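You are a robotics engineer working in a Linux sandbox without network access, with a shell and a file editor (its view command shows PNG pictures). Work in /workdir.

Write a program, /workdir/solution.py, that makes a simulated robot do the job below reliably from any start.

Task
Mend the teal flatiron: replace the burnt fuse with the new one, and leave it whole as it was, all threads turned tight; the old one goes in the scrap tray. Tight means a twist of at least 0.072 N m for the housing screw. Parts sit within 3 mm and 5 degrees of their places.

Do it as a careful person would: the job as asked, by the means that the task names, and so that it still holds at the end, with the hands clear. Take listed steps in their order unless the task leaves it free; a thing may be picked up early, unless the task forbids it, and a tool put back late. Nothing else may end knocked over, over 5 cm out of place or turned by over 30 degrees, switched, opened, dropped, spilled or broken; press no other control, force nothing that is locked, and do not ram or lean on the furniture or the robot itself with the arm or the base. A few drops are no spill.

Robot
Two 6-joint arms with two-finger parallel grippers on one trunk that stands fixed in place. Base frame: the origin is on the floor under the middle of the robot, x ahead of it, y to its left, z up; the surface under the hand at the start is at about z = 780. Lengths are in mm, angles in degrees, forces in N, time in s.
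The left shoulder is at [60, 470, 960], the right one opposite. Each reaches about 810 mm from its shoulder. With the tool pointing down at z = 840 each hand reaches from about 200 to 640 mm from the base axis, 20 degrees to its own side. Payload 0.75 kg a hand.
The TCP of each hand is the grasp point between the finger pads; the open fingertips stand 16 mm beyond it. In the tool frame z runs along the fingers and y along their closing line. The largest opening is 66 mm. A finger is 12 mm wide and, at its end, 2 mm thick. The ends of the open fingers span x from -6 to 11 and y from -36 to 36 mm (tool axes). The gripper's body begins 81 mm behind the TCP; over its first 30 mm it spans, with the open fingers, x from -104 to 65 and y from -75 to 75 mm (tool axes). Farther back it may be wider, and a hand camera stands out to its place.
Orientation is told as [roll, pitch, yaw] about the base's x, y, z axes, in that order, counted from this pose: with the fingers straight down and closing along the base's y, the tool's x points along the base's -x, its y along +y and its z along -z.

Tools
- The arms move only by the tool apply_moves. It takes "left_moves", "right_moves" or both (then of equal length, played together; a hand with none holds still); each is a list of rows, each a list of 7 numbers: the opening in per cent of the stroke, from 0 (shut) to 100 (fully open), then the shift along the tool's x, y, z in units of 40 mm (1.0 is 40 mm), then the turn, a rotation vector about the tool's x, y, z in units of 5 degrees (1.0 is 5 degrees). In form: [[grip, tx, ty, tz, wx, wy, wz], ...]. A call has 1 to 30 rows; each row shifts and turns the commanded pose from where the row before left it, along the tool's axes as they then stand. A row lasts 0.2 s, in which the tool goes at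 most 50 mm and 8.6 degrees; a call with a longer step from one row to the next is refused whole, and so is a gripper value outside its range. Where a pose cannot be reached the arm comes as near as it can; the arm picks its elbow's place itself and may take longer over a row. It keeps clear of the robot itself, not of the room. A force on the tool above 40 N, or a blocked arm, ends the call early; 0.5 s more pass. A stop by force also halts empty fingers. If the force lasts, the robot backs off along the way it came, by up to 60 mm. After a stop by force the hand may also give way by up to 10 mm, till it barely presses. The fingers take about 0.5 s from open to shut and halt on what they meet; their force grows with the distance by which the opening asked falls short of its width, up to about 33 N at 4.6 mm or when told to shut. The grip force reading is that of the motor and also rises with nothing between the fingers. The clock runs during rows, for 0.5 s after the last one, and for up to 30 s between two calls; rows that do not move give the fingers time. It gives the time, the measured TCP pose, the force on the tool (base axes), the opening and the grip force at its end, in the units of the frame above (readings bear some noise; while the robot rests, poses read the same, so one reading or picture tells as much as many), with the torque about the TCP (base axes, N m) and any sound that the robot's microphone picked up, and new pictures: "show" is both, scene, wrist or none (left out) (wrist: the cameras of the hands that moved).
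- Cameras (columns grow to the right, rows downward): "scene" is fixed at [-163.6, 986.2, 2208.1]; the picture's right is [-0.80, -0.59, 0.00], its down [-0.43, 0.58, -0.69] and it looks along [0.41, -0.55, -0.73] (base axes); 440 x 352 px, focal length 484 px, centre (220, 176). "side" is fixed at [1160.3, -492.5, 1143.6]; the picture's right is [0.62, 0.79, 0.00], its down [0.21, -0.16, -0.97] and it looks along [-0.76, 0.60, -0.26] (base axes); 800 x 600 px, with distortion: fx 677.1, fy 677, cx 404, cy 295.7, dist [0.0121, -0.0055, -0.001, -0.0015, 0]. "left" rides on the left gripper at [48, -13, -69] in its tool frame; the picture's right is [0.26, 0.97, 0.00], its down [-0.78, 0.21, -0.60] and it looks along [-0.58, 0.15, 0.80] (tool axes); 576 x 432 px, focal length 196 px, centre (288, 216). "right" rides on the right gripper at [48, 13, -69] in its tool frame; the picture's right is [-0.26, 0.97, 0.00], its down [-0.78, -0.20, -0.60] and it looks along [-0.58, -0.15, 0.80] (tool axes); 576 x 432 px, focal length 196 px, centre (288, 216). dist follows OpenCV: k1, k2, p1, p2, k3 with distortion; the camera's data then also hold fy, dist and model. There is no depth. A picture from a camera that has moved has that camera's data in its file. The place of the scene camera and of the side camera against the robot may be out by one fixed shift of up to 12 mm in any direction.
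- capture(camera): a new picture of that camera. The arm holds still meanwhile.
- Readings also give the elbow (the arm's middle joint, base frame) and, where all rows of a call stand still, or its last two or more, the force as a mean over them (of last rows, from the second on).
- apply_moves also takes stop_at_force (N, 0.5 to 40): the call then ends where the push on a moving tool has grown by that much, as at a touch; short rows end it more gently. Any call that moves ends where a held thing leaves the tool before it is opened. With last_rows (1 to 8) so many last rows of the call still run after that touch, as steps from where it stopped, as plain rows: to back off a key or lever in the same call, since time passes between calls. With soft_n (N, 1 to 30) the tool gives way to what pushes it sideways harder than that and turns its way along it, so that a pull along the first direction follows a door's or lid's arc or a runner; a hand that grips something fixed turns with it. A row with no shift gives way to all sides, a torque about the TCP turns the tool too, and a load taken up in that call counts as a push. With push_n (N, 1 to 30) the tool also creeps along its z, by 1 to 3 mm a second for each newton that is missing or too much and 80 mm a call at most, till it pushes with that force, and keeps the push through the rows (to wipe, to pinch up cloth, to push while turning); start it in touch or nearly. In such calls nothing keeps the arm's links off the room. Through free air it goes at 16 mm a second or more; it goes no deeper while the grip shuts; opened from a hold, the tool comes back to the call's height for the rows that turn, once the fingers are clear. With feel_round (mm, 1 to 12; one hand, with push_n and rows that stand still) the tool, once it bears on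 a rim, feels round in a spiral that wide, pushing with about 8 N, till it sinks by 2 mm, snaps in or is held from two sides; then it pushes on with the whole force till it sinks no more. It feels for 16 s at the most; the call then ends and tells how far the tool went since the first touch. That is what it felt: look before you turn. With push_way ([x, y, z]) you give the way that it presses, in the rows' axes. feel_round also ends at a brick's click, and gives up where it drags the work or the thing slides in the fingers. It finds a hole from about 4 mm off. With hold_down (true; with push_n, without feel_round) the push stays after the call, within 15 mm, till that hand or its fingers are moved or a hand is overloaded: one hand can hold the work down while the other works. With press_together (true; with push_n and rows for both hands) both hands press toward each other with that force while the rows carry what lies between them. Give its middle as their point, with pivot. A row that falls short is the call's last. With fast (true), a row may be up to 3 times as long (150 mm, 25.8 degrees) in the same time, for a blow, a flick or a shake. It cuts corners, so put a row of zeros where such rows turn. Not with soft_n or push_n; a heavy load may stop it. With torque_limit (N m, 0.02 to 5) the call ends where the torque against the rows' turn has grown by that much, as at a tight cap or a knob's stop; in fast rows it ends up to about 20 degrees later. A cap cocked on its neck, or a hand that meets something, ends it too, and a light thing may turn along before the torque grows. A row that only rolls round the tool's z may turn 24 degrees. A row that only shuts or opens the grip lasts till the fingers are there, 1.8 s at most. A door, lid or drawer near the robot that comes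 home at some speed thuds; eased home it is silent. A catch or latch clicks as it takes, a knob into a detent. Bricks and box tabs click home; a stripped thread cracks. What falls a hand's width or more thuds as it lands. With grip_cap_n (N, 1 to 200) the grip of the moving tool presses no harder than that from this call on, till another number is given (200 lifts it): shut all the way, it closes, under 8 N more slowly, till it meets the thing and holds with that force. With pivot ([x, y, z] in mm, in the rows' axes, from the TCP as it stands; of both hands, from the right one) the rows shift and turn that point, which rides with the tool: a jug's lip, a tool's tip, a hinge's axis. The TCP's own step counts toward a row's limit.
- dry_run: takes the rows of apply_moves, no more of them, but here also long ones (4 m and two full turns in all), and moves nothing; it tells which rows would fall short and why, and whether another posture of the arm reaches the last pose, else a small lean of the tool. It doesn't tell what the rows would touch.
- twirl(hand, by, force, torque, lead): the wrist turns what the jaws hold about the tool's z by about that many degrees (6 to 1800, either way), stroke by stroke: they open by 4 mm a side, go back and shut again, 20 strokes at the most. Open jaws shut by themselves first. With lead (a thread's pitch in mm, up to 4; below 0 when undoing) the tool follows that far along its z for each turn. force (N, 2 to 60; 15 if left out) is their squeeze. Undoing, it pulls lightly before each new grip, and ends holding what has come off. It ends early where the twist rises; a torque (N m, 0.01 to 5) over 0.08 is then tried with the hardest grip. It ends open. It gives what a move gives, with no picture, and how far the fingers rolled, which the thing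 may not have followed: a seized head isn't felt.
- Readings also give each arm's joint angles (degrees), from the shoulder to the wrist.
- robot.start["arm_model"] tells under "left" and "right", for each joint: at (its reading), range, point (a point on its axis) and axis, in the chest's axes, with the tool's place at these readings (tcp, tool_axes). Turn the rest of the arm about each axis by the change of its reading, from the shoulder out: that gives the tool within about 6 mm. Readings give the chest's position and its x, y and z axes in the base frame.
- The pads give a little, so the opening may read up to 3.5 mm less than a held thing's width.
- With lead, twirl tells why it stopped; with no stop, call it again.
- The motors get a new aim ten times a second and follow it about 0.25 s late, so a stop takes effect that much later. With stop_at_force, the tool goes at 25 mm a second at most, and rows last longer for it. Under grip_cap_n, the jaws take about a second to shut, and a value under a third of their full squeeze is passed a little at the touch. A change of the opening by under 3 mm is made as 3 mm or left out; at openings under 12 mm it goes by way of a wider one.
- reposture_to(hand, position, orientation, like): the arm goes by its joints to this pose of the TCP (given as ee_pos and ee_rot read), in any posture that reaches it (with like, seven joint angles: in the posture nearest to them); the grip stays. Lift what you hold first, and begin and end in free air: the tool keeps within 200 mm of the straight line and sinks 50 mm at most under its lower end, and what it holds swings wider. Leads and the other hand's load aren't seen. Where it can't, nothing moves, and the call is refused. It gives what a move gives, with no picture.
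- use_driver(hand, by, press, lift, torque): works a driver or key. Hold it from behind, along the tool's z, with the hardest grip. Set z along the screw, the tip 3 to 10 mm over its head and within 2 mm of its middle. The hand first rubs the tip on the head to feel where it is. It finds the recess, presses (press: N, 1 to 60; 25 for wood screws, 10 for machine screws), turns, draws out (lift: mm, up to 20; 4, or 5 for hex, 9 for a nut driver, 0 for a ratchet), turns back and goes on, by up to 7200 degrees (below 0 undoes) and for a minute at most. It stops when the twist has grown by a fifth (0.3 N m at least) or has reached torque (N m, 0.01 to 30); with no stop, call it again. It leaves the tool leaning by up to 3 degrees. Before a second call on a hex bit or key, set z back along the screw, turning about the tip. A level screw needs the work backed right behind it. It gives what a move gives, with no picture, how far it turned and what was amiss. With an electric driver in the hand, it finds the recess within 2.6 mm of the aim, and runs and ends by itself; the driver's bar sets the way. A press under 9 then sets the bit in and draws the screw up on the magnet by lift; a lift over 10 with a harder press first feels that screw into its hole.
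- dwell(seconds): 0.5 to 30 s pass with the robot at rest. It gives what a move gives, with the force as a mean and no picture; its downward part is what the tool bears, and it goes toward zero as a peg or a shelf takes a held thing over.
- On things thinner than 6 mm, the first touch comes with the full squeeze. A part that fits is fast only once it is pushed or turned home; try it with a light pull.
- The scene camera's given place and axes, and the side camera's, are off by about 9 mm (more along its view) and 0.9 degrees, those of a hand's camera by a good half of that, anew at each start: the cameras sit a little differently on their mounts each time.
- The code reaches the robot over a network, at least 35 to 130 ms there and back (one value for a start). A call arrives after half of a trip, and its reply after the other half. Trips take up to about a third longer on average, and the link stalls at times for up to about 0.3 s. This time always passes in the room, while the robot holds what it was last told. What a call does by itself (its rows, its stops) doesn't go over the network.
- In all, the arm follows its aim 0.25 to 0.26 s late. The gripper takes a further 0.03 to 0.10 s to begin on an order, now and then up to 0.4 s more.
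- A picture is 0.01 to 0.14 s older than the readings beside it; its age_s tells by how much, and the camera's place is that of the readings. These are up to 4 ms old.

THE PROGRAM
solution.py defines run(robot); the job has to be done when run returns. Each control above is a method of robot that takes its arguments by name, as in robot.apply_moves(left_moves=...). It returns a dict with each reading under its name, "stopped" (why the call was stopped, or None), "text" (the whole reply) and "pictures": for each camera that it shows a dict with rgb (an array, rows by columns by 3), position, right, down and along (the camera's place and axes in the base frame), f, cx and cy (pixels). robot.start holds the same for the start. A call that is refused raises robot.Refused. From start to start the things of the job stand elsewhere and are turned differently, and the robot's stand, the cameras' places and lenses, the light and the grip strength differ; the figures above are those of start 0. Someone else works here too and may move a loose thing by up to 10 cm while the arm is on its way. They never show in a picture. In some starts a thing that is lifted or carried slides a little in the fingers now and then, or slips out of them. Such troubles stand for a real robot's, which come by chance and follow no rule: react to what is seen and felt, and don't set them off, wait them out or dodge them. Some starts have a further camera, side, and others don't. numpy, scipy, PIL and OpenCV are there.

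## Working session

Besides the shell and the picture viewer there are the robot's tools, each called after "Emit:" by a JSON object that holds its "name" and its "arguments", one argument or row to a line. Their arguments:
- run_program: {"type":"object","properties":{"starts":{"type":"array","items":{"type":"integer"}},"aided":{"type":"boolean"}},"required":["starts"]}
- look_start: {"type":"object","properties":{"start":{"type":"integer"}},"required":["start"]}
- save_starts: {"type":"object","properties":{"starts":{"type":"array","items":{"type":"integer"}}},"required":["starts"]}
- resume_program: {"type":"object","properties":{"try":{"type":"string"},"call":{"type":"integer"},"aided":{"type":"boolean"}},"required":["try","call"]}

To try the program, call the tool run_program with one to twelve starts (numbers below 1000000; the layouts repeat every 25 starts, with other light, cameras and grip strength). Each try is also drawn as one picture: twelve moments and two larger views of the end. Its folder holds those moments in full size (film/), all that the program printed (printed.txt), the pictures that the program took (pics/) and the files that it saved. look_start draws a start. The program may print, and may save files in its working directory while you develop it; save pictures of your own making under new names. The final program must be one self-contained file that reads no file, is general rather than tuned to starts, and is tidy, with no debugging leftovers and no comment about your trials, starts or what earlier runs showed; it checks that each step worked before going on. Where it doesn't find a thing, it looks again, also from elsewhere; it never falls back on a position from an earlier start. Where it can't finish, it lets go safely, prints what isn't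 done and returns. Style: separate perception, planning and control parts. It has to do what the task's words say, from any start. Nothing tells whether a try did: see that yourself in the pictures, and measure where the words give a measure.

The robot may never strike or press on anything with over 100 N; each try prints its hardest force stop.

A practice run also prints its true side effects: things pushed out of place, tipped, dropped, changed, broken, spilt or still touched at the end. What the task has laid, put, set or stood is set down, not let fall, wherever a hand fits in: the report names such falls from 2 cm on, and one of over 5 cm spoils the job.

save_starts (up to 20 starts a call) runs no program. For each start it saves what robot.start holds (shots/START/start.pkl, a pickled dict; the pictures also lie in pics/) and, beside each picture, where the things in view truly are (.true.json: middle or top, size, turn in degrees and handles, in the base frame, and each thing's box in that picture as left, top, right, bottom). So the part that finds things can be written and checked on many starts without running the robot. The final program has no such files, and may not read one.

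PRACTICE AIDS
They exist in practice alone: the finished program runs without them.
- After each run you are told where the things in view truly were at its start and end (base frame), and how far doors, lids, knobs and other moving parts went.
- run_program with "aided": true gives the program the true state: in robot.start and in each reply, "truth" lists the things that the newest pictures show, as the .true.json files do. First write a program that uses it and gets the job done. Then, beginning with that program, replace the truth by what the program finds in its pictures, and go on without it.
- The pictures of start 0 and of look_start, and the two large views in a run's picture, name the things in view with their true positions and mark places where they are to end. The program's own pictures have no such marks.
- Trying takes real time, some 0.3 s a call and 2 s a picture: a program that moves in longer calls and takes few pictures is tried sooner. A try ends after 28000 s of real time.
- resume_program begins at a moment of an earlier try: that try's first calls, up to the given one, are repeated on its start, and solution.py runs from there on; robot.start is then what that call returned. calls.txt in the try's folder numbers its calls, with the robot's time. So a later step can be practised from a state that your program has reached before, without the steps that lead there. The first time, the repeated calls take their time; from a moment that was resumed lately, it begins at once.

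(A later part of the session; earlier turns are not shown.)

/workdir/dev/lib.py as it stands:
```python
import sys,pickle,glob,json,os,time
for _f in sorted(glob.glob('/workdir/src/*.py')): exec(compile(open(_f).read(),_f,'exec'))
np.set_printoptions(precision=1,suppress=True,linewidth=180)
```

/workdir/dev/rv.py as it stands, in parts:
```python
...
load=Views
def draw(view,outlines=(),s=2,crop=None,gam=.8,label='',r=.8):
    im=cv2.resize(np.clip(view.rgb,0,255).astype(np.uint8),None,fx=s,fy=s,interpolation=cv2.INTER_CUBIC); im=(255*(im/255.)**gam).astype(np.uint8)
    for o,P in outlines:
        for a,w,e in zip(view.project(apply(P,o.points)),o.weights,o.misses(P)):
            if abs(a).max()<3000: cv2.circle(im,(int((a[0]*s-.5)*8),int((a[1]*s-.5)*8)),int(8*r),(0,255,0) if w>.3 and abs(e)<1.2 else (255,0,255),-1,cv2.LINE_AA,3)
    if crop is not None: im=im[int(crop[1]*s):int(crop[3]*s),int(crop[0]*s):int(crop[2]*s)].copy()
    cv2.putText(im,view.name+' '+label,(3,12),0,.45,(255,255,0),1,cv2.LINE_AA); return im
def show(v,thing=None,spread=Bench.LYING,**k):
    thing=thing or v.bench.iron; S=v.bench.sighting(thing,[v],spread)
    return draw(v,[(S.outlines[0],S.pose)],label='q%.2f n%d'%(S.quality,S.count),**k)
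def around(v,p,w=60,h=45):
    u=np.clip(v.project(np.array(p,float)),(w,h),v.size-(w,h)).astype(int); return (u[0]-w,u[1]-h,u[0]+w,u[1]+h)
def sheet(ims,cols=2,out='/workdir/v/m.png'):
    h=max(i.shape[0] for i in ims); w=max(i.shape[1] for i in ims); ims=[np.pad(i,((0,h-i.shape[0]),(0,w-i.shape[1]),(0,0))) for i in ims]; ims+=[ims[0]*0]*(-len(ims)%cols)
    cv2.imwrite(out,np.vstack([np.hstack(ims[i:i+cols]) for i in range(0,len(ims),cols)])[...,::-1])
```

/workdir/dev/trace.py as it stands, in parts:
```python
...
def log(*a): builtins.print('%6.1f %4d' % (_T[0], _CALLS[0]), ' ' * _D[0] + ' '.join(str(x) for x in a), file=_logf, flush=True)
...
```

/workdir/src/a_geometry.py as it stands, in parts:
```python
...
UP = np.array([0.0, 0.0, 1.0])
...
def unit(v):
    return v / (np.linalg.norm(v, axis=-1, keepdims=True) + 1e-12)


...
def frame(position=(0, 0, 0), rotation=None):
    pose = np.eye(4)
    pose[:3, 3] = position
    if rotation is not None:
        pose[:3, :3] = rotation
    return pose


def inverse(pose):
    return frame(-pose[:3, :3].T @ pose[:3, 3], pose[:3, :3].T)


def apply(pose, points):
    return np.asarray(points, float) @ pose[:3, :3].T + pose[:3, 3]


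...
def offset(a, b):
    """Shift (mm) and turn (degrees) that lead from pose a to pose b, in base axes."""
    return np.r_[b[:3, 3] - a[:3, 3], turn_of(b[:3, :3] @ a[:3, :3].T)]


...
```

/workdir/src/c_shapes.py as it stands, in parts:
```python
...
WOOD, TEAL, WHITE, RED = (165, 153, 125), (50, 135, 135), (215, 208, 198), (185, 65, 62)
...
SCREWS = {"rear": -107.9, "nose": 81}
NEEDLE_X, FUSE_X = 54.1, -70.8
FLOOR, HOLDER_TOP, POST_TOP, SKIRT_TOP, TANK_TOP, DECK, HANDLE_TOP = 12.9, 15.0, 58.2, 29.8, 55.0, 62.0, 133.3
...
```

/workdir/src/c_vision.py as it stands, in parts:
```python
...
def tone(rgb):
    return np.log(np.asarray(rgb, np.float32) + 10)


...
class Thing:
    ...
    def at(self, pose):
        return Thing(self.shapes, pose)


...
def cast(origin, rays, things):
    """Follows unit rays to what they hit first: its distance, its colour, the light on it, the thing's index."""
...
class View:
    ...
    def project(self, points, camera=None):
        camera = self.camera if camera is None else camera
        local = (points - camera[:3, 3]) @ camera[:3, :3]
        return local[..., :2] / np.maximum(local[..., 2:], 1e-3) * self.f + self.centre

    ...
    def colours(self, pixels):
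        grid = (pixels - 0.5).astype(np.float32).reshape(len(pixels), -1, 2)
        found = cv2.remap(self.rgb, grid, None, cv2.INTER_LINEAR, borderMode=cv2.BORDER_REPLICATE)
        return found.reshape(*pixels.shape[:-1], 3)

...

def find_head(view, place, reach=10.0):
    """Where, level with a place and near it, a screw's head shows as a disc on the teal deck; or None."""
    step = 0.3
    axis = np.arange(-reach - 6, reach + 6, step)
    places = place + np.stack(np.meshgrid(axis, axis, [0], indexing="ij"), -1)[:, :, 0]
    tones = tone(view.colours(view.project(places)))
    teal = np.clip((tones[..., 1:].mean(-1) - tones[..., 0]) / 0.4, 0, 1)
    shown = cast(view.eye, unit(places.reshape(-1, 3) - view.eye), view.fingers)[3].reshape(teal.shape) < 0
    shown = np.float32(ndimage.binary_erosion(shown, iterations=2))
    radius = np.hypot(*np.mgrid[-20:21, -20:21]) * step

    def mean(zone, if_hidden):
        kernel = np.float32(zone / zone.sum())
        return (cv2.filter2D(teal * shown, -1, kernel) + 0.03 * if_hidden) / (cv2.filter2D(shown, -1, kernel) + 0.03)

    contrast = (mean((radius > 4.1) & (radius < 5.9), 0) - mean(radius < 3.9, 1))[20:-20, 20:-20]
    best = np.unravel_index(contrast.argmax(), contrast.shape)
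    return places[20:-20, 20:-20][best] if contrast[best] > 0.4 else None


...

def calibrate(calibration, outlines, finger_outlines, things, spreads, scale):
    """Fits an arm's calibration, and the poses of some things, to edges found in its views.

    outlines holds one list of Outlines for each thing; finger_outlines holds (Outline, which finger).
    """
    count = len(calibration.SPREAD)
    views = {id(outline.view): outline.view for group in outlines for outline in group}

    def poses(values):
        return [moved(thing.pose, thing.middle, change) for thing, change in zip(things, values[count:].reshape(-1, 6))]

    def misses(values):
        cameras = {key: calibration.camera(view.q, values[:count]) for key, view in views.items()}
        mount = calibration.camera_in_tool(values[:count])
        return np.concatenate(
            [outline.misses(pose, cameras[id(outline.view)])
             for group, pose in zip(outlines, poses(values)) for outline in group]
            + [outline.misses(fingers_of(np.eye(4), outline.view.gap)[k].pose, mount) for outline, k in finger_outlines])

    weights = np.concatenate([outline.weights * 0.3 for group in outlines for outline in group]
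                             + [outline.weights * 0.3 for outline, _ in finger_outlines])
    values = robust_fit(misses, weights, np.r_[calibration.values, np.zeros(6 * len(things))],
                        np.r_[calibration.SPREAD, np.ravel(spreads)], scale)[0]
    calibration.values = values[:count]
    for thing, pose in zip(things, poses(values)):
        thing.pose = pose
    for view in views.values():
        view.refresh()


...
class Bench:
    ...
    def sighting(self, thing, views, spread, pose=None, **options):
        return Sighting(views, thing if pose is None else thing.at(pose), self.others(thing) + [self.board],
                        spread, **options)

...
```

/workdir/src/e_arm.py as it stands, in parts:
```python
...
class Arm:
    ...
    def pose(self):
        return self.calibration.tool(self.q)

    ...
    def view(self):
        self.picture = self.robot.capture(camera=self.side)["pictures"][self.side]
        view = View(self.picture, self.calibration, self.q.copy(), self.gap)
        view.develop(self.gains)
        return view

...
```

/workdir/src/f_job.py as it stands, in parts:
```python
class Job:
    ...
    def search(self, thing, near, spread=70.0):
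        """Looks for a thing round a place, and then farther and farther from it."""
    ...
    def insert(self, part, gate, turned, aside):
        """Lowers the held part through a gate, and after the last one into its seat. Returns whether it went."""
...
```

```bash
cd /workdir && cat dev/t_sh.py; grep -h "CURE" runs/062_*/log.txt | cut -c13-100 | sed 's/^ *//' | head -70
```

```text
import pickle,glob,numpy as np,re
np.set_printoptions(precision=2,suppress=True,linewidth=200)
for d in sorted(glob.glob('runs/062*')):
    M={m[0]:m for m in pickle.load(open(d+'/moves.pkl','rb'))}
    calls=[int(l.split()[1]) for l in open(d+'/log.txt') if '<thread' in l]
    R=[]
    for c in calls:
        if c in M:
            _,side,q0,c0,n,q1,c1,F,_=M[c]; R.append(np.r_[(c1-q1)[1],(q1-q0)[[1,0,2,3,4]],(c0-q0)[1],(c1-c0)[1]])
    R=np.array(R); print(d[-3:],len(R),'lead',R[:,0].mean().round(2),R[:,0].std().round(2),'dq mean',R[:,1:6].mean(0),'sd',R[:,1:6].std(0),'corr step',np.corrcoef(R[:,0],R[:,7])[0,1].round(2),'leads',R[:9,0])
CURE nose lean 16 along 8.2 across -3.7 tilt 863/41 -> 855/0
CURE nose lean 16 along -4.4 across 5.0 tilt 856/47 -> 857/36
CURE nose lean 16 along -5.6 across -1.6 tilt 857/36 -> 856/47
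CURE nose lean 16 along -5.0 across 5.0 tilt 856/47 -> 856/51
CURE nose lean 16 along -4.7 across -4.6 tilt 856/51 -> 857/41
CURE nose lean 16 along -5.9 across 2.6 tilt 857/41 -> 856/40
CURE nose lean 16 along -5.0 across -3.4 tilt 856/40 -> 857/44
CURE nose lean 16 along -5.3 across 3.8 tilt 857/44 -> 856/67
CURE nose lean 16 along -6.8 across -3.5 tilt 856/67 -> 857/77
CURE nose lean 16 along -2.6 across 2.0 tilt 857/77 -> 857/79
CURE nose lean 16 along -4.3 across -4.8 tilt 856/51 -> 856/64
CURE nose lean 16 along -5.1 across 6.1 tilt 856/64 -> 855/31
CURE nose lean 16 along -2.5 across 3.9 tilt 855/31 -> 855/0
CURE nose lean 16 along 6.0 across 5.4 tilt 856/48 -> 856/63
CURE nose lean 16 along 6.5 across -5.7 tilt 856/63 -> 856/22
CURE nose lean 16 along 2.8 across -4.0 tilt 856/22 -> 855/0
CURE nose lean 16 along 5.8 across -4.9 tilt 856/55 -> 857/44
CURE nose lean 16 along 6.1 across 4.4 tilt 857/44 -> 857/39
CURE nose lean 16 along 6.1 across -2.9 tilt 857/39 -> 856/47
CURE nose lean 16 along 5.2 across 5.3 tilt 856/47 -> 857/42
CURE nose lean 16 along 6.1 across -3.5 tilt 857/42 -> 855/0
CURE rear lean 16 along -5.5 across 4.9 tilt 856/64 -> 857/43
CURE nose lean 16 along 5.6 across -5.1 tilt 856/57 -> 857/39
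CURE nose lean 16 along 6.8 across 2.1 tilt 857/39 -> 856/40
CURE nose lean 16 along 5.7 across -3.9 tilt 856/40 -> 857/38
CURE nose lean 16 along 6.5 across 1.8 tilt 857/38 -> 856/37
CURE nose lean 16 along 6.0 across -2.7 tilt 856/37 -> 857/39
CURE nose lean 16 along 6.5 across 2.4 tilt 857/39 -> 856/52
CURE nose lean 16 along 5.4 across -5.1 tilt 856/52 -> 857/38
CURE nose lean 16 along 6.4 across 1.5 tilt 857/38 -> 856/52
CURE nose lean 16 along 5.7 across -5.1 tilt 856/52 -> 857/39
CURE nose lean 16 along 6.5 across 2.4 tilt 857/39 -> 857/36
CURE nose lean 16 along 6.0 across -2.4 tilt 857/36 -> 856/47
CURE nose lean 16 along 5.7 across 5.4 tilt 856/47 -> 857/42
CURE nose lean 16 along 6.9 across -2.1 tilt 857/42 -> 857/47
CURE nose lean 16 along 6.5 across 4.2 tilt 857/47 -> 857/40
CURE nose lean 16 along 5.3 across -4.8 tilt 856/47 -> 857/35
CURE nose lean 16 along 6.1 across 0.6 tilt 857/35 -> 856/45
CURE nose lean 16 along 5.3 across -4.8 tilt 856/45 -> 857/39
CURE nose lean 16 along 6.7 across 1.2 tilt 857/39 -> 857/38
CURE nose lean 16 along 6.3 across -2.7 tilt 857/38 -> 857/39
CURE nose lean 16 along 6.7 across 1.5 tilt 857/39 -> 856/50
CURE nose lean 16 along 5.1 across -5.1 tilt 856/50 -> 857/43
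CURE nose lean 16 along 7.4 across 2.4 tilt 857/43 -> 857/45
CURE nose lean 16 along 6.3 across -3.9 tilt 857/45 -> 857/51
CURE nose lean 16 along 7.4 across 4.2 tilt 857/51 -> 856/40
CURE nose lean 16 along 5.7 across -3.6 tilt 856/40 -> 857/39
CURE nose lean 16 along 6.5 across 2.4 tilt 857/39 -> 856/44
CURE nose lean 16 along 6.0 across -3.9 tilt 856/44 -> 857/40
CURE nose lean 16 along 6.8 across 1.8 tilt 857/40 -> 856/49
CURE nose lean 16 along 5.7 across -4.8 tilt 856/54 -> 857/39
CURE nose lean 16 along 6.7 across 1.5 tilt 857/39 -> 857/45
CURE nose lean 16 along 6.6 across -3.0 tilt 857/45 -> 857/41
CURE nose lean 16 along 6.8 across 2.7 tilt 857/41 -> 856/55
CURE nose lean 16 along 5.9 across -5.1 tilt 856/55 -> 856/51
CURE nose lean 16 along 6.0 across -4.1 tilt 856/51 -> 857/73
CURE nose lean 16 along 6.8 across 7.9 tilt 857/73 -> 857/77
CURE nose lean 16 along 4.3 across 2.6 tilt 857/77 -> 857/77
CURE nose lean 16 along 4.3 across 2.0 tilt 857/77 -> 857/76
CURE nose lean 16 along 8.7 across -5.3 tilt 857/76 -> 857/83
CURE rear lean 16 along -4.9 across 4.3 tilt 856/49 -> 857/21
CURE rear lean 16 along -4.3 across -0.7 tilt 857/21 -> 855/0
CURE rear lean 16 along 3.5 across 1.3 tilt 855/25 -> 855/32
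CURE rear lean 16 along 4.1 across -3.6 tilt 855/32 -> 855/24
CURE rear lean 16 along 3.5 across 0.7 tilt 855/24 -> 855/30
CURE rear lean 16 along 4.1 across -2.6 tilt 855/30 -> 855/27
CURE rear lean 16 along 3.8 across 2.2 tilt 855/27 -> 855/26
CURE rear lean 16 along 3.8 across -1.7 tilt 855/26 -> 855/30
CURE rear lean 16 along 3.8 across 3.7 tilt 855/30 -> 855/25
CURE rear lean 16 along 3.5 across -1.7 tilt 855/25 -> 855/30
```

```bash
cd /workdir && cat > dev/t_hd.py <<'E'
exec(open('/workdir/dev/rv.py').read())
import re
rows=[]
for d in sorted(glob.glob('/workdir/runs/06[12]_*')):
    L=open(d+'/log.txt').read().splitlines(); end=None; V=None; last=None; seen=False
    for i,l in enumerate(L):
        m=re.search(r'>stand_over (\w+)',l)
        if m: end=m.group(1)
        if 'cycle' in l: seen=True
        m=re.search(r'VIEW (\d+)',l)
        if m: k=int(m.group(1))
        if ' head ' in l and seen: rows.append((d.split('/')[-1],k,end,l.split(' head ')[1].split('in tool')[0].strip()))
pickle.dump(rows,open('/workdir/data/heads.pkl','wb'))
print(len(rows), sum(r[3]=='None' for r in rows), [(e,sum(r[3]=='None' and r[2]==e for r in rows),sum(r[2]==e for r in rows)) for e in ('nose','rear')])
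ims=[]; cnt={}
for run,k,end,h in rows:
    if h=='None' and cnt.get((run,end),0)<4:
        cnt[run,end]=cnt.get((run,end),0)+1
        if cnt[run,end]%2==0: continue
        v=load(run)[k]; p=apply(v.bench.iron.pose,(SCREWS[end],0,DECK+6.5)); im=draw(v,s=2.2,crop=around(v,p,55,45),label=end)
        ims.append(im)
print(len(ims)); sheet(ims[:30],6)
E
python3 dev/t_hd.py
```

```text
249 9 [('nose', 1, 159), ('rear', 8, 90)]
6
```

View /workdir/v/m.png

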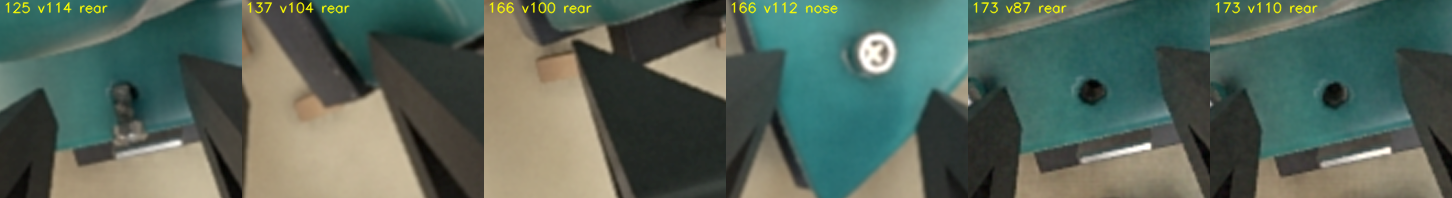

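```bash
cd /workdir && cat > dev/t_hd2.py <<'E'
exec(open('/workdir/dev/rv.py').read())
rows=pickle.load(open('/workdir/data/heads.pkl','rb'))
ims=[]; cnt={}; VV={}
for run,k,end,h in rows:
    if end=='rear' and h!='None' and run[-3:] in ('125','126','129','133','142','127','130','166') and run[:3]=='062':
        cnt[run]=cnt.get(run,0)+1
        if cnt[run] not in (1,2,4): continue
        V=VV.setdefault(run,load(run)); v=V[k]; p=apply(v.bench.iron.pose,(SCREWS[end],0,DECK+6.5)); im=draw(v,s=2.2,crop=around(v,p,55,45),label=h)
        c=around(v,p,55,45); u=(v.project(p)-c[:2])*2.2; cv2.drawMarker(im,tuple(u.astype(int)),(255,0,255),0,6)
        ims.append(im)
print(len(ims)); sheet(ims[:24],6)
E
python3 dev/t_hd2.py
```

```text
23
```

View /workdir/v/m.png

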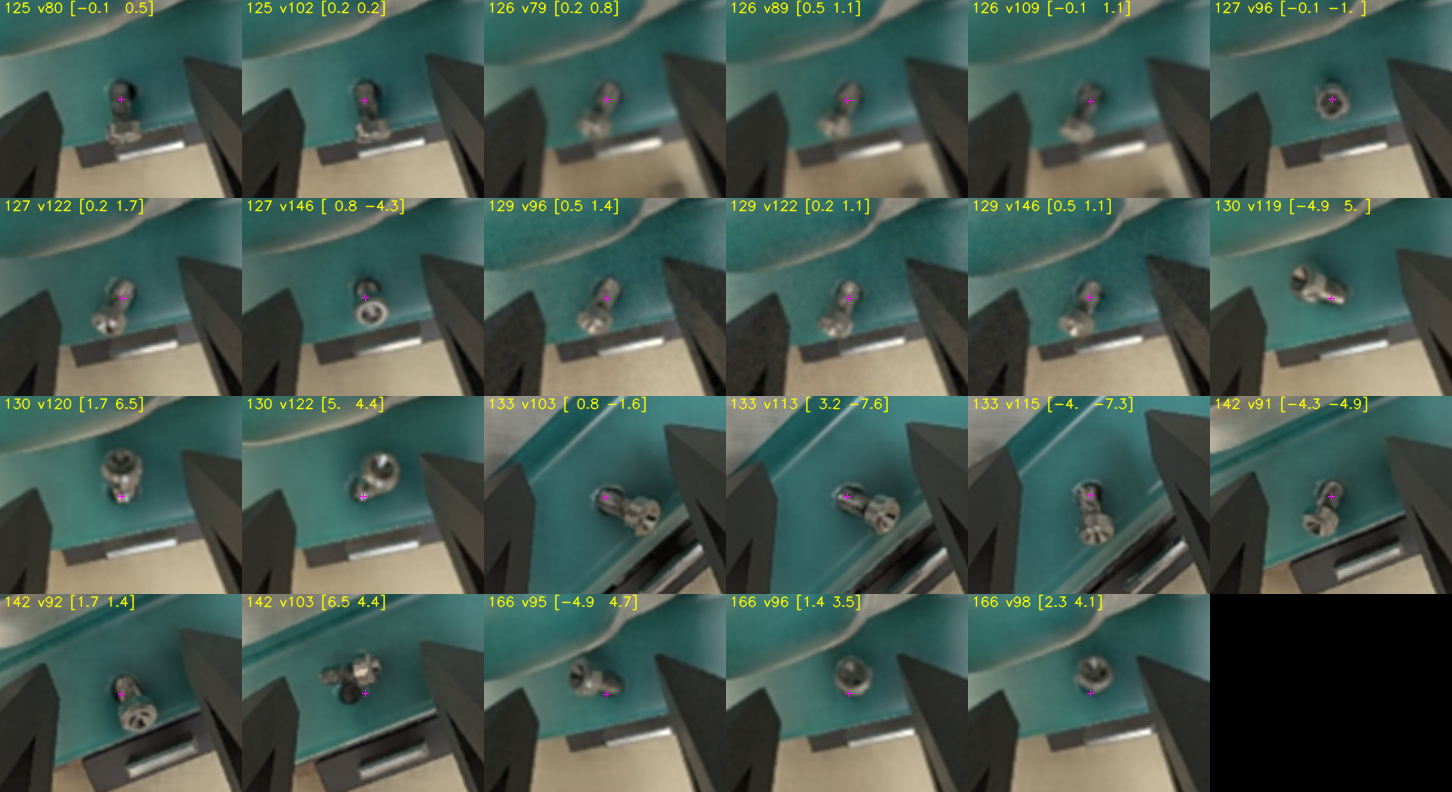

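```bash
cd /workdir && cat > dev/t_sh2.py <<'E'
import pickle,glob,numpy as np
np.set_printoptions(precision=2,suppress=True,linewidth=200)
R=[]
for d in sorted(glob.glob('runs/062*')):
    for c,side,q0,c0,n,q1,c1,F,aim in pickle.load(open(d+'/moves.pkl','rb')):
        if n==1 and aim is not None and F[2]<2.5: R.append(np.r_[(c1-c0)[1],(c1-q0)[1],(q1-q0)[1],(c1-q1)[1],np.abs(c1-c0)[[2]].max(),int(d[-3:]),(c0-q0)[1]])
R=np.array(R); print(len(R))
for lo,hi in ((0.02,.15),(.15,.3),(.3,.6),(.6,1.2),(1.2,3)):
  print('cmd step',lo,hi)
  for a,b in ((-1.2,-.8),(-.8,-.6),(-.6,-.4),(-.4,-.2),(-.2,0),(0,.2),(.2,.5),(.5,1)):
    s=R[(R[:,0]>lo)&(R[:,0]<=hi)&(R[:,1]>a)&(R[:,1]<=b)&(R[:,4]<.4)]
    if len(s)>4: print('   lead',a,b,'n',len(s),'dq pct 10/50/90',np.percentile(s[:,2],[10,50,90]),'final lead',np.percentile(s[:,3],[10,50,90]))
for k in np.unique(R[:,5]):
    s=R[(R[:,5]==k)&(R[:,2]>.08)&(R[:,0]<.6)]; print(k,len(s),np.percentile(s[:,3],[10,50,90]),end=';')
E
python3 dev/t_sh2.py
```

```text
12349
cmd step 0.02 0.15
   lead -0.4 -0.2 n 6 dq pct 10/50/90 [0.04 0.13 0.35] final lead [-0.56 -0.34 -0.24]
   lead -0.2 0 n 123 dq pct 10/50/90 [0.01 0.15 0.4 ] final lead [-0.49 -0.23 -0.1 ]
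   lead 0 0.2 n 39 dq pct 10/50/90 [0.03 0.22 0.36] final lead [-0.34 -0.15  0.04]
cmd step 0.15 0.3
   lead -0.2 0 n 118 dq pct 10/50/90 [0.04 0.21 0.44] final lead [-0.53 -0.27 -0.11]
   lead 0 0.2 n 196 dq pct 10/50/90 [0.08 0.27 0.46] final lead [-0.39 -0.15 -0.01]
   lead 0.2 0.5 n 42 dq pct 10/50/90 [0.21 0.36 0.55] final lead [-0.29 -0.12  0.04]
cmd step 0.3 0.6
   lead -0.4 -0.2 n 7 dq pct 10/50/90 [0.04 0.33 0.5 ] final lead [-0.72 -0.54 -0.26]
   lead -0.2 0 n 77 dq pct 10/50/90 [0.09 0.33 0.63] final lead [-0.79 -0.39 -0.15]
   lead 0 0.2 n 278 dq pct 10/50/90 [0.23 0.43 0.61] final lead [-0.48 -0.29 -0.12]
   lead 0.2 0.5 n 360 dq pct 10/50/90 [0.31 0.47 0.64] final lead [-0.34 -0.16 -0.01]
   lead 0.5 1 n 25 dq pct 10/50/90 [0.48 0.64 0.92] final lead [-0.35 -0.09  0.19]
cmd step 0.6 1.2
   lead -0.2 0 n 20 dq pct 10/50/90 [0.09 0.26 0.77] final lead [-0.88 -0.34 -0.15]
   lead 0 0.2 n 67 dq pct 10/50/90 [0.15 0.5  0.8 ] final lead [-0.71 -0.36 -0.1 ]
   lead 0.2 0.5 n 55 dq pct 10/50/90 [0.43 0.65 0.83] final lead [-0.48 -0.28 -0.14]
cmd step 1.2 3
   lead -0.4 -0.2 n 181 dq pct 10/50/90 [-0.01  0.13  0.36] final lead [-0.59 -0.34 -0.2 ]
   lead -0.2 0 n 521 dq pct 10/50/90 [-0.    0.2   0.53] final lead [-0.65 -0.32 -0.13]
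   lead 0 0.2 n 198 dq pct 10/50/90 [0.11 0.31 0.6 ] final lead [-0.56 -0.2  -0.01]
   lead 0.2 0.5 n 57 dq pct 10/50/90 [0.2  0.48 0.72] final lead [-0.35 -0.23  0.04]
125.0 141 [-1.   -0.42 -0.15];126.0 111 [-1.21 -0.41 -0.18];127.0 289 [-0.44 -0.22 -0.07];128.0 29 [-0.6  -0.28 -0.09];129.0 191 [-0.86 -0.28 -0.13];130.0 136 [-0.57 -0.29 -0.05];133.0 118 [-0.83 -0.38 -0.09];137.0 132 [-0.92 -0.34 -0.08];142.0 119 [-0.81 -0.36 -0.1 ];147.0 72 [-0.72 -0.4  -0.19];166.0 172 [-0.55 -0.25 -0.02];173.0 161 [-0.55 -0.24 -0.03];
```

```bash
cd /workdir && cat dev/ed.py && cat > /tmp/p1.py <<'E'
import sys; sys.path.insert(0,'/workdir/dev')
from ed import *
s=open('/workdir/src/c_vision.py').read()
a=s.index('def find_head('); b=s.index('def calibrate(')
new='''def upright_axes(view, place):
    """Two axes, to the side and up, of the upright plane at a place that faces a view."""
    return np.array([unit(np.cross(UP, place - view.eye)), UP])


def find_head(view, housing, place, axes, reach=10.0):
    """How far from a place, along two axes, a screw's head shows as a disc against the teal housing; or None."""
    step = 0.3
    line = np.arange(-reach - 6, reach + 6, step)
    shifts = np.stack(np.meshgrid(line, line, indexing="ij"), -1)
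    places = place + shifts @ axes
    tones = tone(view.colours(view.project(places)))
    teal = np.clip((tones[..., 1:].mean(-1) - tones[..., 0]) / 0.4, 0, 1)
    behind = cast(view.eye, unit(places.reshape(-1, 3) - view.eye), [housing] + view.fingers)[1]
    shown = np.float32(ndimage.binary_erosion((behind == TEAL).all(1).reshape(teal.shape), iterations=3))
    radius = np.hypot(*np.mgrid[-20:21, -20:21]) * step

    def mean(zone, if_hidden):
        kernel = np.float32(zone / zone.sum())
        return (cv2.filter2D(teal * shown, -1, kernel) + 0.03 * if_hidden) / (cv2.filter2D(shown, -1, kernel) + 0.03)

    contrast = (mean((radius > 4.1) & (radius < 5.9), 0) - mean(radius < 3.9, 1))[20:-20, 20:-20]
    best = np.unravel_index(contrast.argmax(), contrast.shape)
    return shifts[20:-20, 20:-20][best] if contrast[best] > 0.3 else None


def find_knob(view, place):
    """How far over a place the needle's wide red knob begins, as seen from the side; or None."""
    step = 0.5
    shifts = np.stack(np.meshgrid(np.arange(-20, 20, step), np.arange(-12, 24, step)), -1)
    tones = tone(view.colours(view.project(place + shifts @ upright_axes(view, place))))
    red = tones[..., 0] - tones[..., 1:].mean(-1) > 0.45
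    wide = np.flatnonzero(red.sum(1) * step > 15)
    return shifts[wide[0], 0, 1] if len(wide) else None


'''
open('/workdir/src/c_vision.py','w').write(s[:a]+new+s[b:])
E
python3 /tmp/p1.py && cat > dev/t_ol2.py <<'E'
exec(open('/workdir/dev/rv.py').read())
import re
for d in sorted(glob.glob('/workdir/runs/062_*')):
    V=load(d); T={}; n=0
    L=open(d+'/log.txt').read().splitlines()
    ks=[int(re.search(r'VIEW (\d+)',L[i-1]).group(1)) for i,l in enumerate(L) if ' knob ' in l and 'VIEW' in L[i-1]]
    for k in ks[:7]:
        v=V[k]; B=v.bench; H=[t for t in B.loose if t.name=='housing'][0]; p0=H.pose
        sh=B.sighting(H,[v],(2.5,2.5,2.5,1,1,1)); H.pose=sh.pose; si=B.sighting(B.iron,[v],(2.5,2.5,2.5,.6,.6,1))
        rel=inverse(si.pose)@H.pose; rel0=inverse(B.iron.pose)@p0
        tr={t['name'].split()[-1]:t for t in v.truth}; out=[]
        for end,x in SCREWS.items():
            pl=apply(H.pose,(x,0,DECK+1.6)); f=find_head(v,H,pl,upright_axes(v,pl),6); out.append('%s h %.1f/%.1f %s'%(end,apply(rel,(x,0,DECK))[2]-DECK,apply(rel0,(x,0,DECK))[2]-DECK,f))
        hz=tr.get('housing',{}).get('centre',[0,0,0])[2]
        print(d[-3:],k,'q %.2f/%d %.2f/%d'%(sh.quality,sh.count,si.quality,si.count),'true h',hz and hz-874,*out,'knob',find_knob(v,apply(H.pose,(NEEDLE_X,0,DECK))),'push',tr.get('needle',{}).get('centre',[0,0,0])[2]-hz+33 if hz and 'needle' in tr else '',[t.get('tilt') for t in v.truth if 'screw' in t['name'] and 'driver' not in t['name']])
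E
python3 dev/t_ol2.py | cut -c1-170
```

```text
def edit(p,*pairs):
    s=open(p).read()
    for a,b in pairs:
        assert s.count(a)==1,(p,a[:60],s.count(a)); s=s.replace(a,b)
    open(p,'w').write(s)
def between(p,a,b,new):
    s=open(p).read(); assert s.count(a)==1,(a,s.count(a)); i=s.index(a); j=s.index(b,i+1); open(p,'w').write(s[:i]+new+s[j:])
125 54 q 0.75/220 0.65/195 true h 30.0 rear h 29.2/31.2 [-2.1  1.2] nose h 32.0/33.2 [-0.3 -0.6] knob 3.0 push 10.0 [1, 1]
125 55 q 0.83/205 0.63/184 true h 26.0 rear h 25.6/24.5 [-2.1  1.2] nose h 27.5/26.5 [-0.3  0. ] knob 8.5 push 14.0 [1, 1]
125 57 q 0.79/222 0.66/173 true h 29.0 rear h 25.6/24.7 [-1.8  1.2] nose h 32.8/31.6 [0. 0.] knob -4.5 push 2.0 [3, 3]
125 58 q 0.80/224 0.66/172 true h 29.0 rear h 25.5/24.7 [-1.8  0.9] nose h 32.3/31.6 [-0.3 -0.3] knob -4.5 push 2.0 [3, 3]
125 85 q 0.79/216 0.60/197 true h 31.0 rear h 30.0/36.2 None nose h 32.2/34.7 [-0.6  0.6] knob -4.0 push 1.0 [66, 1]
125 86 q 0.71/216 0.61/176 true h 25.0 rear h 23.9/24.2 None nose h 25.7/24.2 [-0.9  0.3] knob -4.0 push 0.0 [66, 1]
125 107 q 0.79/211 0.64/216 true h 31.0 rear h 29.9/31.6 [-3.9  2.1] nose h 32.5/32.8 [-0.3  1.5] knob -3.5 push 1.0 [68, 78]
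126 54 q 0.76/93 0.61/30 true h 31.0 rear h 34.6/32.1 None nose h 30.8/29.3 [-0.3 -0.3] knob 6.0 push 9.0 [1]
126 55 q 0.73/95 0.57/20 true h 26.0 rear h 28.9/26.5 None nose h 26.3/25.2 [-0.3 -0.3] knob 9.5 push 14.0 [1]
126 84 q 0.78/71 0.00/0 true h 33.0 rear h 36.8/35.3 None nose h 29.8/30.2 [ 0.6 -0.3] knob -6.0 push -2.0 [2]
126 85 q 0.76/74 0.00/0 true h 30.0 rear h 30.8/30.2 None nose h 27.9/28.7 [ 0.9 -0.6] knob -12.0 push -1.0 [1]
126 94 q 0.77/73 0.00/0 true h 33.0 rear h 35.5/34.4 None nose h 30.2/30.5 [-0.3  0. ] knob -5.5 push -2.0 [2]
126 95 q 0.74/72 0.00/0 true h 28.0 rear h 29.8/29.2 None nose h 25.5/26.5 [-0.3  0.3] knob -12.0 push -2.0 [1]
126 104 q 0.78/75 0.00/0 true h 32.0 rear h 36.5/35.1 None nose h 29.5/29.6 [ 1.8 -0.3] knob -5.5 push -2.0 [2]
127 57 q 0.80/91 0.51/15 true h 34.0 rear h 36.6/36.5 None nose h 34.1/35.1 [ 1.8 -0.6] knob 2.5 push 6.0 [1]
127 58 q 0.76/93 0.51/9 true h 28.0 rear h 29.2/28.2 None nose h 26.9/26.4 [ 1.5 -0.3] knob 9.0 push 12.0 [1]
127 60 q 0.76/78 0.64/10 true h 36.0 rear h 37.3/38.5 None nose h 32.5/34.0 [ 1.5 -0.9] knob -4.5 push -2.0 [2]
127 61 q 0.78/79 0.60/6 true h 27.0 rear h 27.4/28.9 None nose h 22.6/25.3 [1.5 0. ] knob -4.5 push -2.0 [1]
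127 101 q 0.73/93 0.67/20 true h 35.0 rear h 37.0/37.9 None nose h 34.3/37.0 [-3.3  5.7] knob -3.0 push -1.0 [37]
127 102 q 0.77/91 0.69/10 true h 28.0 rear h 29.9/29.1 None nose h 25.9/26.0 [-3.6  5.1] knob -4.0 push -2.0 [37]
127 127 q 0.72/89 0.67/16 true h 33.0 rear h 36.6/35.2 None nose h 32.0/31.7 [-0.3 -2.1] knob -2.5 push -1.0 [53]
128 61 q 0.77/223 0.68/179 true h 31.0 rear h 28.3/31.9 [-1.2  0.6] nose h 33.5/35.8 [-1.2 -0.3] knob 3.0 push 9.0 [2, 2]
128 62 q 0.74/233 0.59/159 true h 23.0 rear h 20.8/19.3 [-1.5  0.9] nose h 24.8/23.8 [-1.5 -0.6] knob 11.5 push 17.0 [1, 1]
128 64 q 0.59/228 0.69/188 true h 34.0 rear h 33.5/31.5 [-1.5  0.6] nose h 34.4/34.3 [-2.7  1.5] knob 3.0 push 12.0 [1, 1]
128 65 q 0.78/224 0.69/175 true h 26.0 rear h 25.1/23.9 [-0.9  0.6] nose h 27.5/26.1 [-0.9 -0.9] knob 0.5 push 12.0 [1, 1]
129 54 q 0.80/218 0.62/208 true h 30.0 rear h 26.9/28.4 [-1.5  0.3] nose h 34.1/34.9 [-1.5 -0.3] knob 2.0 push 10.0 [3, 3]
129 55 q 0.79/218 0.65/202 true h 29.0 rear h 28.2/26.8 [-1.8  0.9] nose h 30.6/29.2 [-0.9  0. ] knob 7.0 push 11.0 [1, 1]
129 57 q 0.78/218 0.67/221 true h 33.0 rear h 31.9/30.3 [-2.1  0.9] nose h 34.4/33.1 [-1.2 -1.2] knob 2.0 push 7.0 [1, 1]
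129 58 q 0.78/214 0.62/201 true h 25.0 rear h 24.4/22.4 [-1.8  0.6] nose h 26.6/24.9 [-1.2 -0.3] knob 9.0 push 14.0 [1, 1]
129 60 q 0.57/220 0.73/218 true h 34.0 rear h 32.2/30.4 [-2.1  0.9] nose h 36.1/35.4 [-1.5  1.2] knob -3.5 push 1.0 [2, 2]
129 61 q 0.79/217 0.72/204 true h 27.0 rear h 26.0/24.3 [-1.5  0.6] nose h 28.9/27.6 [-0.9 -1.2] knob -5.0 push 1.0 [1, 1]
129 101 q 0.78/223 0.64/201 true h 31.0 rear h 29.6/32.9 [-1.5 -1.8] nose h 32.8/35.1 [ 1.2 -0.9] knob -4.0 push 0.0 [47, 1]
130 59 q 0.81/207 0.58/204 true h 34.0 rear h 32.6/36.3 [-0.6 -0.6] nose h 35.7/38.5 [ 0.9 -1.2] knob 0.5 push 6.0 [1, 1]
130 60 q 0.74/214 0.50/184 true h 24.0 rear h 21.8/21.2 [-0.6  0.3] nose h 25.7/25.3 [ 0.6 -0.9] knob 9.0 push 10.0 [1, 1]
130 62 q 0.67/211 0.65/197 true h 37.0 rear h 38.1/35.8 [0.6 1.5] nose h 37.7/37.1 [-0.9  0.6] knob -2.5 push 0.0 [0, 0]
130 63 q 0.83/213 0.62/187 true h 27.0 rear h 26.9/25.8 [-0.6  0. ] nose h 28.6/28.0 [ 0.9 -1.2] knob -4.0 push 1.0 [1, 1]
130 91 q 0.73/214 0.72/178 true h 35.0 rear h 34.9/34.0 [0.3 0.3] nose h 36.4/36.5 [-0.3 -2.4] knob -4.0 push 0.0 [1, 82]
130 92 q 0.80/213 0.68/154 true h 24.0 rear h 23.4/21.8 [-0.3 -0.3] nose h 26.6/26.0 [ 0. -3.] knob -4.5 push 1.0 [1, 82]
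130 102 q 0.79/209 0.70/168 true h 35.0 rear h 35.9/37.0 [-1.2 -0.6] nose h 36.1/38.4 [1.5 1.5] knob -4.5 push 0.0 [1, 79]
133 80 q 0.83/210 0.66/189 true h 31.0 rear h 30.7/34.2 [-0.9 -0.6] nose h 32.5/36.0 [0.3 0. ] knob -5.0 push 0.0 [1, 1]
133 81 q 0.75/214 0.68/185 true h 27.0 rear h 28.2/26.5 [-0.6 -0.3] nose h 27.6/27.4 [-0.3  0.3] knob -1.5 push 2.0 [0, 0]
133 83 q 0.67/208 0.73/183 true h 34.0 rear h 32.3/31.7 [-0.6 -0.3] nose h 36.3/36.3 [0.  0.6] knob -4.5 push 1.0 [2, 2]
133 84 q 0.81/210 0.68/171 true h 28.0 rear h 27.7/27.3 [-1.2 -0.3] nose h 28.7/28.4 [ 0.3 -0.6] knob -5.0 push -1.0 [0, 0]
133 108 q 0.81/207 0.63/232 true h 33.0 rear h 31.5/30.7 None nose h 34.0/34.1 [0.9 0.6] knob -3.5 push 0.0 [68, 1]
133 109 q 0.69/201 0.54/207 true h 22.0 rear h 21.3/20.6 [-3.3  0.6] nose h 22.5/23.6 [0.9 0.6] knob -3.5 push 1.0 [68, 1]
133 127 q 0.82/209 0.71/214 true h 32.0 rear h 32.5/33.1 [-3.3  0.3] nose h 33.4/34.8 [0.6 0.3] knob -4.5 push 0.0 [67, 1]
137 67 q 0.69/211 0.68/161 true h 32.0 rear h 38.8/36.8 [1.2 1.2] nose h 30.0/36.3 [ 1.5 -0.6] knob 11.5 push 25.0 [3, 3]
137 68 q 0.80/215 0.68/149 true h 28.0 rear h 31.1/27.9 [ 0.6 -0.6] nose h 28.2/27.4 [ 1.5 -0.6] knob 11.0 push 26.0 [2, 2]
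137 70 q 0.55/213 0.66/129 true h 37.0 rear h 36.8/34.7 [1.5 0.6] nose h 39.8/39.2 [1.8 0.6] knob 12.5 push 29.0 [2, 2]
137 71 q 0.76/220 0.64/109 true h 27.0 rear h 26.2/25.3 [ 0.3 -0.6] nose h 29.7/28.7 [2.1 0. ] knob 11.0 push 28.0 [1, 1]
137 96 q 0.79/213 0.66/108 true h 34.0 rear h 34.3/36.6 [-0.6 -0.3] nose h 36.1/38.3 [ 2.1 -0.6] knob 15.0 push 34.0 [1, 1]
137 97 q 0.81/211 0.66/94 true h 26.0 rear h 25.3/24.0 [-0.6  0. ] nose h 27.9/26.8 [ 1.8 -0.6] knob 15.0 push 34.0 [1, 1]
137 110 q 0.80/207 0.66/115 true h 35.0 rear h 29.4/31.4 [-1.5 -0.9] nose h 34.5/37.1 [1.2 0. ] knob -3.0 push 2.0 [3, 3]
142 68 q 0.62/198 0.55/253 true h 34.0 rear h 36.3/36.5 [-0.6  0.9] nose h 33.8/35.2 [0.3 0.3] knob 2.5 push 6.0 [1, 1]
142 69 q 0.83/205 0.63/186 true h 28.0 rear h 29.0/26.8 [-0.6  0.9] nose h 29.6/28.8 [0.3 0.6] knob 7.5 push 12.0 [1, 1]
142 71 q 0.74/213 0.67/177 true h 37.0 rear h 36.6/34.6 [0.  1.8] nose h 38.8/38.4 [-0.6  1.5] knob -3.5 push 1.0 [1, 1]
142 72 q 0.81/217 0.64/159 true h 27.0 rear h 26.9/25.0 [-0.9  0.3] nose h 28.2/27.4 [0.3 0.3] knob -4.5 push 0.0 [1, 1]
142 97 q 0.83/205 0.63/194 true h 31.0 rear h 28.7/30.3 [-5.1  5.7] nose h 33.3/34.7 [0. 0.] knob -4.0 push 1.0 [65, 2]
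142 98 q 0.83/213 0.61/188 true h 28.0 rear h 28.7/27.7 [-4.5  5.7] nose h 29.1/28.4 [ 0.  -0.3] knob -4.5 push 0.0 [63, 0]
142 110 q 0.82/207 0.66/179 true h 32.0 rear h 30.7/31.5 [-0.6  1.5] nose h 34.0/34.4 [-0.3  0.3] knob -4.0 push 0.0 [80, 1]
147 90 q 0.61/126 0.65/95 true h 31.0 rear h 31.0/30.6 None nose h 32.9/33.6 [-0.3 -0.3] knob 3.0 push 9.0 [1]
147 91 q 0.67/121 0.60/89 true h 23.0 rear h 22.2/21.1 None nose h 24.8/23.6 [0. 0.] knob 11.0 push 17.0 [1]
147 93 q 0.65/128 0.65/96 true h 34.0 rear h 31.7/31.2 None nose h 36.0/35.2 [0.3 0.3] knob -4.5 push 0.0 [2]
147 94 q 0.69/117 0.53/84 true h 20.0 rear h 17.5/18.0 None nose h 22.4/21.5 [0.6 0.3] knob -4.5 push 1.0 [2]
147 118 q 0.67/132 0.64/104 true h 31.0 rear h 30.6/29.9 None nose h 34.2/34.5 [-0.3 -0.9] knob -4.5 push 1.0 [2]
147 119 q 0.69/122 0.59/101 true h 25.0 rear h 24.8/23.6 None nose h 27.4/26.5 [ 0.  -0.6] knob -4.5 push 0.0 [1]
147 128 q 0.64/127 0.61/103 true h 31.0 rear h 31.4/32.1 None nose h 33.5/34.2 [ 0.  -1.2] knob -5.0 push 0.0 [1]
166 56 q 0.82/230 0.79/148 true h 31.0 rear h 31.1/32.9 [-1.8  0.9] nose h 32.6/35.7 [-0.3 -0.6] knob 3.5 push 9.0 [1, 1]
166 57 q 0.75/229 0.73/118 true h 21.0 rear h 21.0/19.5 [-1.5  0.9] nose h 22.6/23.2 [-0.6 -0.9] knob 10.0 push 15.0 [1, 1]
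166 59 q 0.55/226 0.81/152 true h 34.0 rear h 34.2/33.0 [-1.2  1.5] nose h 35.0/36.6 [-1.2  0.9] knob 11.0 push 15.0 [1, 1]
166 60 q 0.79/233 0.84/126 true h 24.0 rear h 24.7/23.5 [-2.1  1.2] nose h 25.1/26.1 [-0.6 -0.9] knob 9.0 push 15.0 [1, 1]
166 106 q 0.56/227 0.78/184 true h 37.0 rear h 32.4/34.2 [-2.7  0.9] nose h 35.5/36.7 [-1.8  0.6] knob -3.5 push 3.0 [3, 3]
166 107 q 0.76/222 0.71/151 true h 28.0 rear h 23.2/22.0 [-2.7  0.3] nose h 25.6/24.4 [-2.1 -0.3] knob -4.5 push 2.0 [3, 3]
166 122 q 0.65/229 0.39/140 true h 39.0 rear h 31.1/35.2 [-1.5  1.5] nose h 33.3/36.6 [ 0.3 -0.3] knob -3.5 push 1.0 [2, 2]
173 55 q 0.62/220 0.58/229 true h 34.0 rear h 33.5/34.6 [-0.6  0. ] nose h 35.3/37.4 [1.5 0. ] knob 0.0 push 6.0 [1, 1]
173 56 q 0.82/225 0.73/146 true h 26.0 rear h 26.2/24.6 [-0.6  0. ] nose h 26.0/25.9 [ 1.8 -0.6] knob 10.0 push 14.0 [0, 0]
173 58 q 0.67/229 0.75/149 true h 35.0 rear h 33.2/31.7 [-0.6  0. ] nose h 37.0/37.0 [1.2 0.3] knob -1.5 push 5.0 [2, 2]
173 59 q 0.81/230 0.73/121 true h 26.0 rear h 25.4/23.8 [-0.6  0.3] nose h 28.0/28.0 [ 1.2 -0.6] knob 7.0 push 14.0 [1, 1]
173 61 q 0.67/229 0.58/212 true h 36.0 rear h 36.4/34.6 [-0.3 -0.3] nose h 37.8/37.7 [1.2 0.3] knob -5.0 push 1.0 [1, 1]
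173 62 q 0.77/225 0.72/129 true h 29.0 rear h 28.5/27.0 [-0.3 -0.6] nose h 30.1/29.8 [ 1.5 -0.6] knob -5.5 push 0.0 [1, 1]
173 80 q 0.76/220 0.68/188 true h 32.0 rear h 30.2/30.5 [-2.4  1.5] nose h 33.8/35.3 [ 1.2 -0.3] knob -4.0 push 1.0 [2, 2]
```

```bash
cd /workdir && cat > dev/t_ol3.py <<'E'
exec(open('/workdir/dev/rv.py').read())
import re
items=[]
for d in sorted(glob.glob('/workdir/runs/062_*')):
    if d[-3:] in('126','127'): continue
    V=load(d); L=open(d+'/log.txt').read().splitlines()
    ks=[int(re.search(r'VIEW (\d+)',L[i-1]).group(1)) for i,l in enumerate(L) if ' knob ' in l and 'VIEW' in L[i-1]]
    items+=[V[k] for k in ks[:4]]
for name,sp,re_ in (('a',(2.5,2.5,2.5,1,1,1),(8,5,3,2)),('b',(2.5,2.5,2.5,.4,.7,.7),(6,4,3,2,2)),('c',(2,1.5,2.5,.25,.7,.4),(6,4,3,2,2))):
    R=[]
    for v in items:
        B=v.bench; H=[t for t in B.loose if t.name=='housing'][0]; p0=H.pose
        sh=B.sighting(H,[v],sp,reaches=re_); h=H.at(sh.pose); r=[sh.quality]
        for end,x in SCREWS.items():
            pl=apply(h.pose,(x,0,DECK+1.6)); f=find_head(v,h,pl,upright_axes(v,pl),6); r+=[np.nan]*2 if f is None else list(f)
        R.append(r+list(offset(np.eye(4),inverse(p0)@sh.pose@frame((0,0,62)))-(0,0,62,0,0,0)))
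    R=np.array(R); print(name,'q<.7:',(R[:,0]<.7).sum(),len(R),'mean',np.nanmean(R,0).round(2),'sd',np.nanstd(R,0).round(2))
    if name=='a': bad=[items[i] for i in np.flatnonzero(R[:,0]<.66)]; print(R[R[:,0]<.7])
ims=[]
for v in bad[:2]+items[:2]:
    B=v.bench; H=[t for t in B.loose if t.name=='housing'][0]; c=v.project(apply(H.pose,(-14,0,DECK))); x0=int(np.clip(c[0]-150,0,276)); y0=int(np.clip(c[1]-85,0,432-170))
    ims.append(show(v,H,(2.5,2.5,2.5,1,1,1),s=2.5,crop=(x0,y0,x0+300,y0+170)))
sheet(ims,2)
E
python3 dev/t_ol3.py
```

```text
a q<.7: 13 40 mean [ 0.7 -0.9  0.5  0.  -0.1 -0.7 -0.2 -2.  -0.3  0.1 -0.4] sd [0.1 0.9 0.7 1.1 0.7 0.8 1.3 1.3 0.7 0.5 0.4]
[[ 0.6 -1.5  0.6 -2.7  1.5  0.1  1.  -1.8 -1.9  0.4 -0.7]
 [ 0.7  0.6  1.5 -0.9  0.6 -1.2  3.6 -1.7 -2.1  0.3 -1.5]
 [ 0.7 -0.6 -0.3  0.   0.6 -0.5  0.2 -2.8 -0.3  0.6  0.2]
 [ 0.7  1.2  1.2  1.5 -0.6 -3.3  0.7 -4.1 -1.3  2.2 -1.1]
 [ 0.6  1.5  0.6  1.8  0.6 -1.5  0.9 -2.  -1.4  0.1 -0.9]
 [ 0.6 -0.6  0.9  0.3  0.3 -0.9 -0.4 -2.6 -0.1 -0.   0. ]
 [ 0.6  nan  nan -0.3 -0.3 -1.   2.8 -3.6 -0.2  0.5 -0.9]
 [ 0.7  nan  nan  0.   0.  -1.   1.6 -2.   0.2  0.2 -0.1]
 [ 0.7  nan  nan  0.3  0.3 -1.3  1.4 -2.7  0.1  0.1 -0.1]
 [ 0.7  nan  nan  0.6  0.3 -2.   2.1 -2.9  0.4 -0.2  0.3]
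 [ 0.6 -1.2  1.5 -1.2  0.9  0.3  0.2 -2.5 -2.2  0.6 -0.7]
 [ 0.6 -0.6  0.   1.5  0.  -0.  -0.2 -2.5 -0.5 -0.2 -0.2]
 [ 0.7 -0.6  0.   1.2  0.3 -0.4 -0.7 -1.  -0.7  0.  -0. ]]
b q<.7: 12 40 mean [ 0.7 -0.9  0.5  0.1 -0.3 -0.8 -0.3 -1.9 -0.   0.1 -0.3] sd [0.1 0.9 0.7 1.  0.5 0.8 1.1 1.3 0.1 0.4 0.3]
c q<.7: 13 40 mean [ 0.7 -0.9  0.5  0.2 -0.3 -0.8 -0.4 -2.  -0.  -0.  -0.2] sd [0.1 0.9 0.7 0.9 0.5 0.7 0.8 1.4 0.1 0.4 0.1]
```

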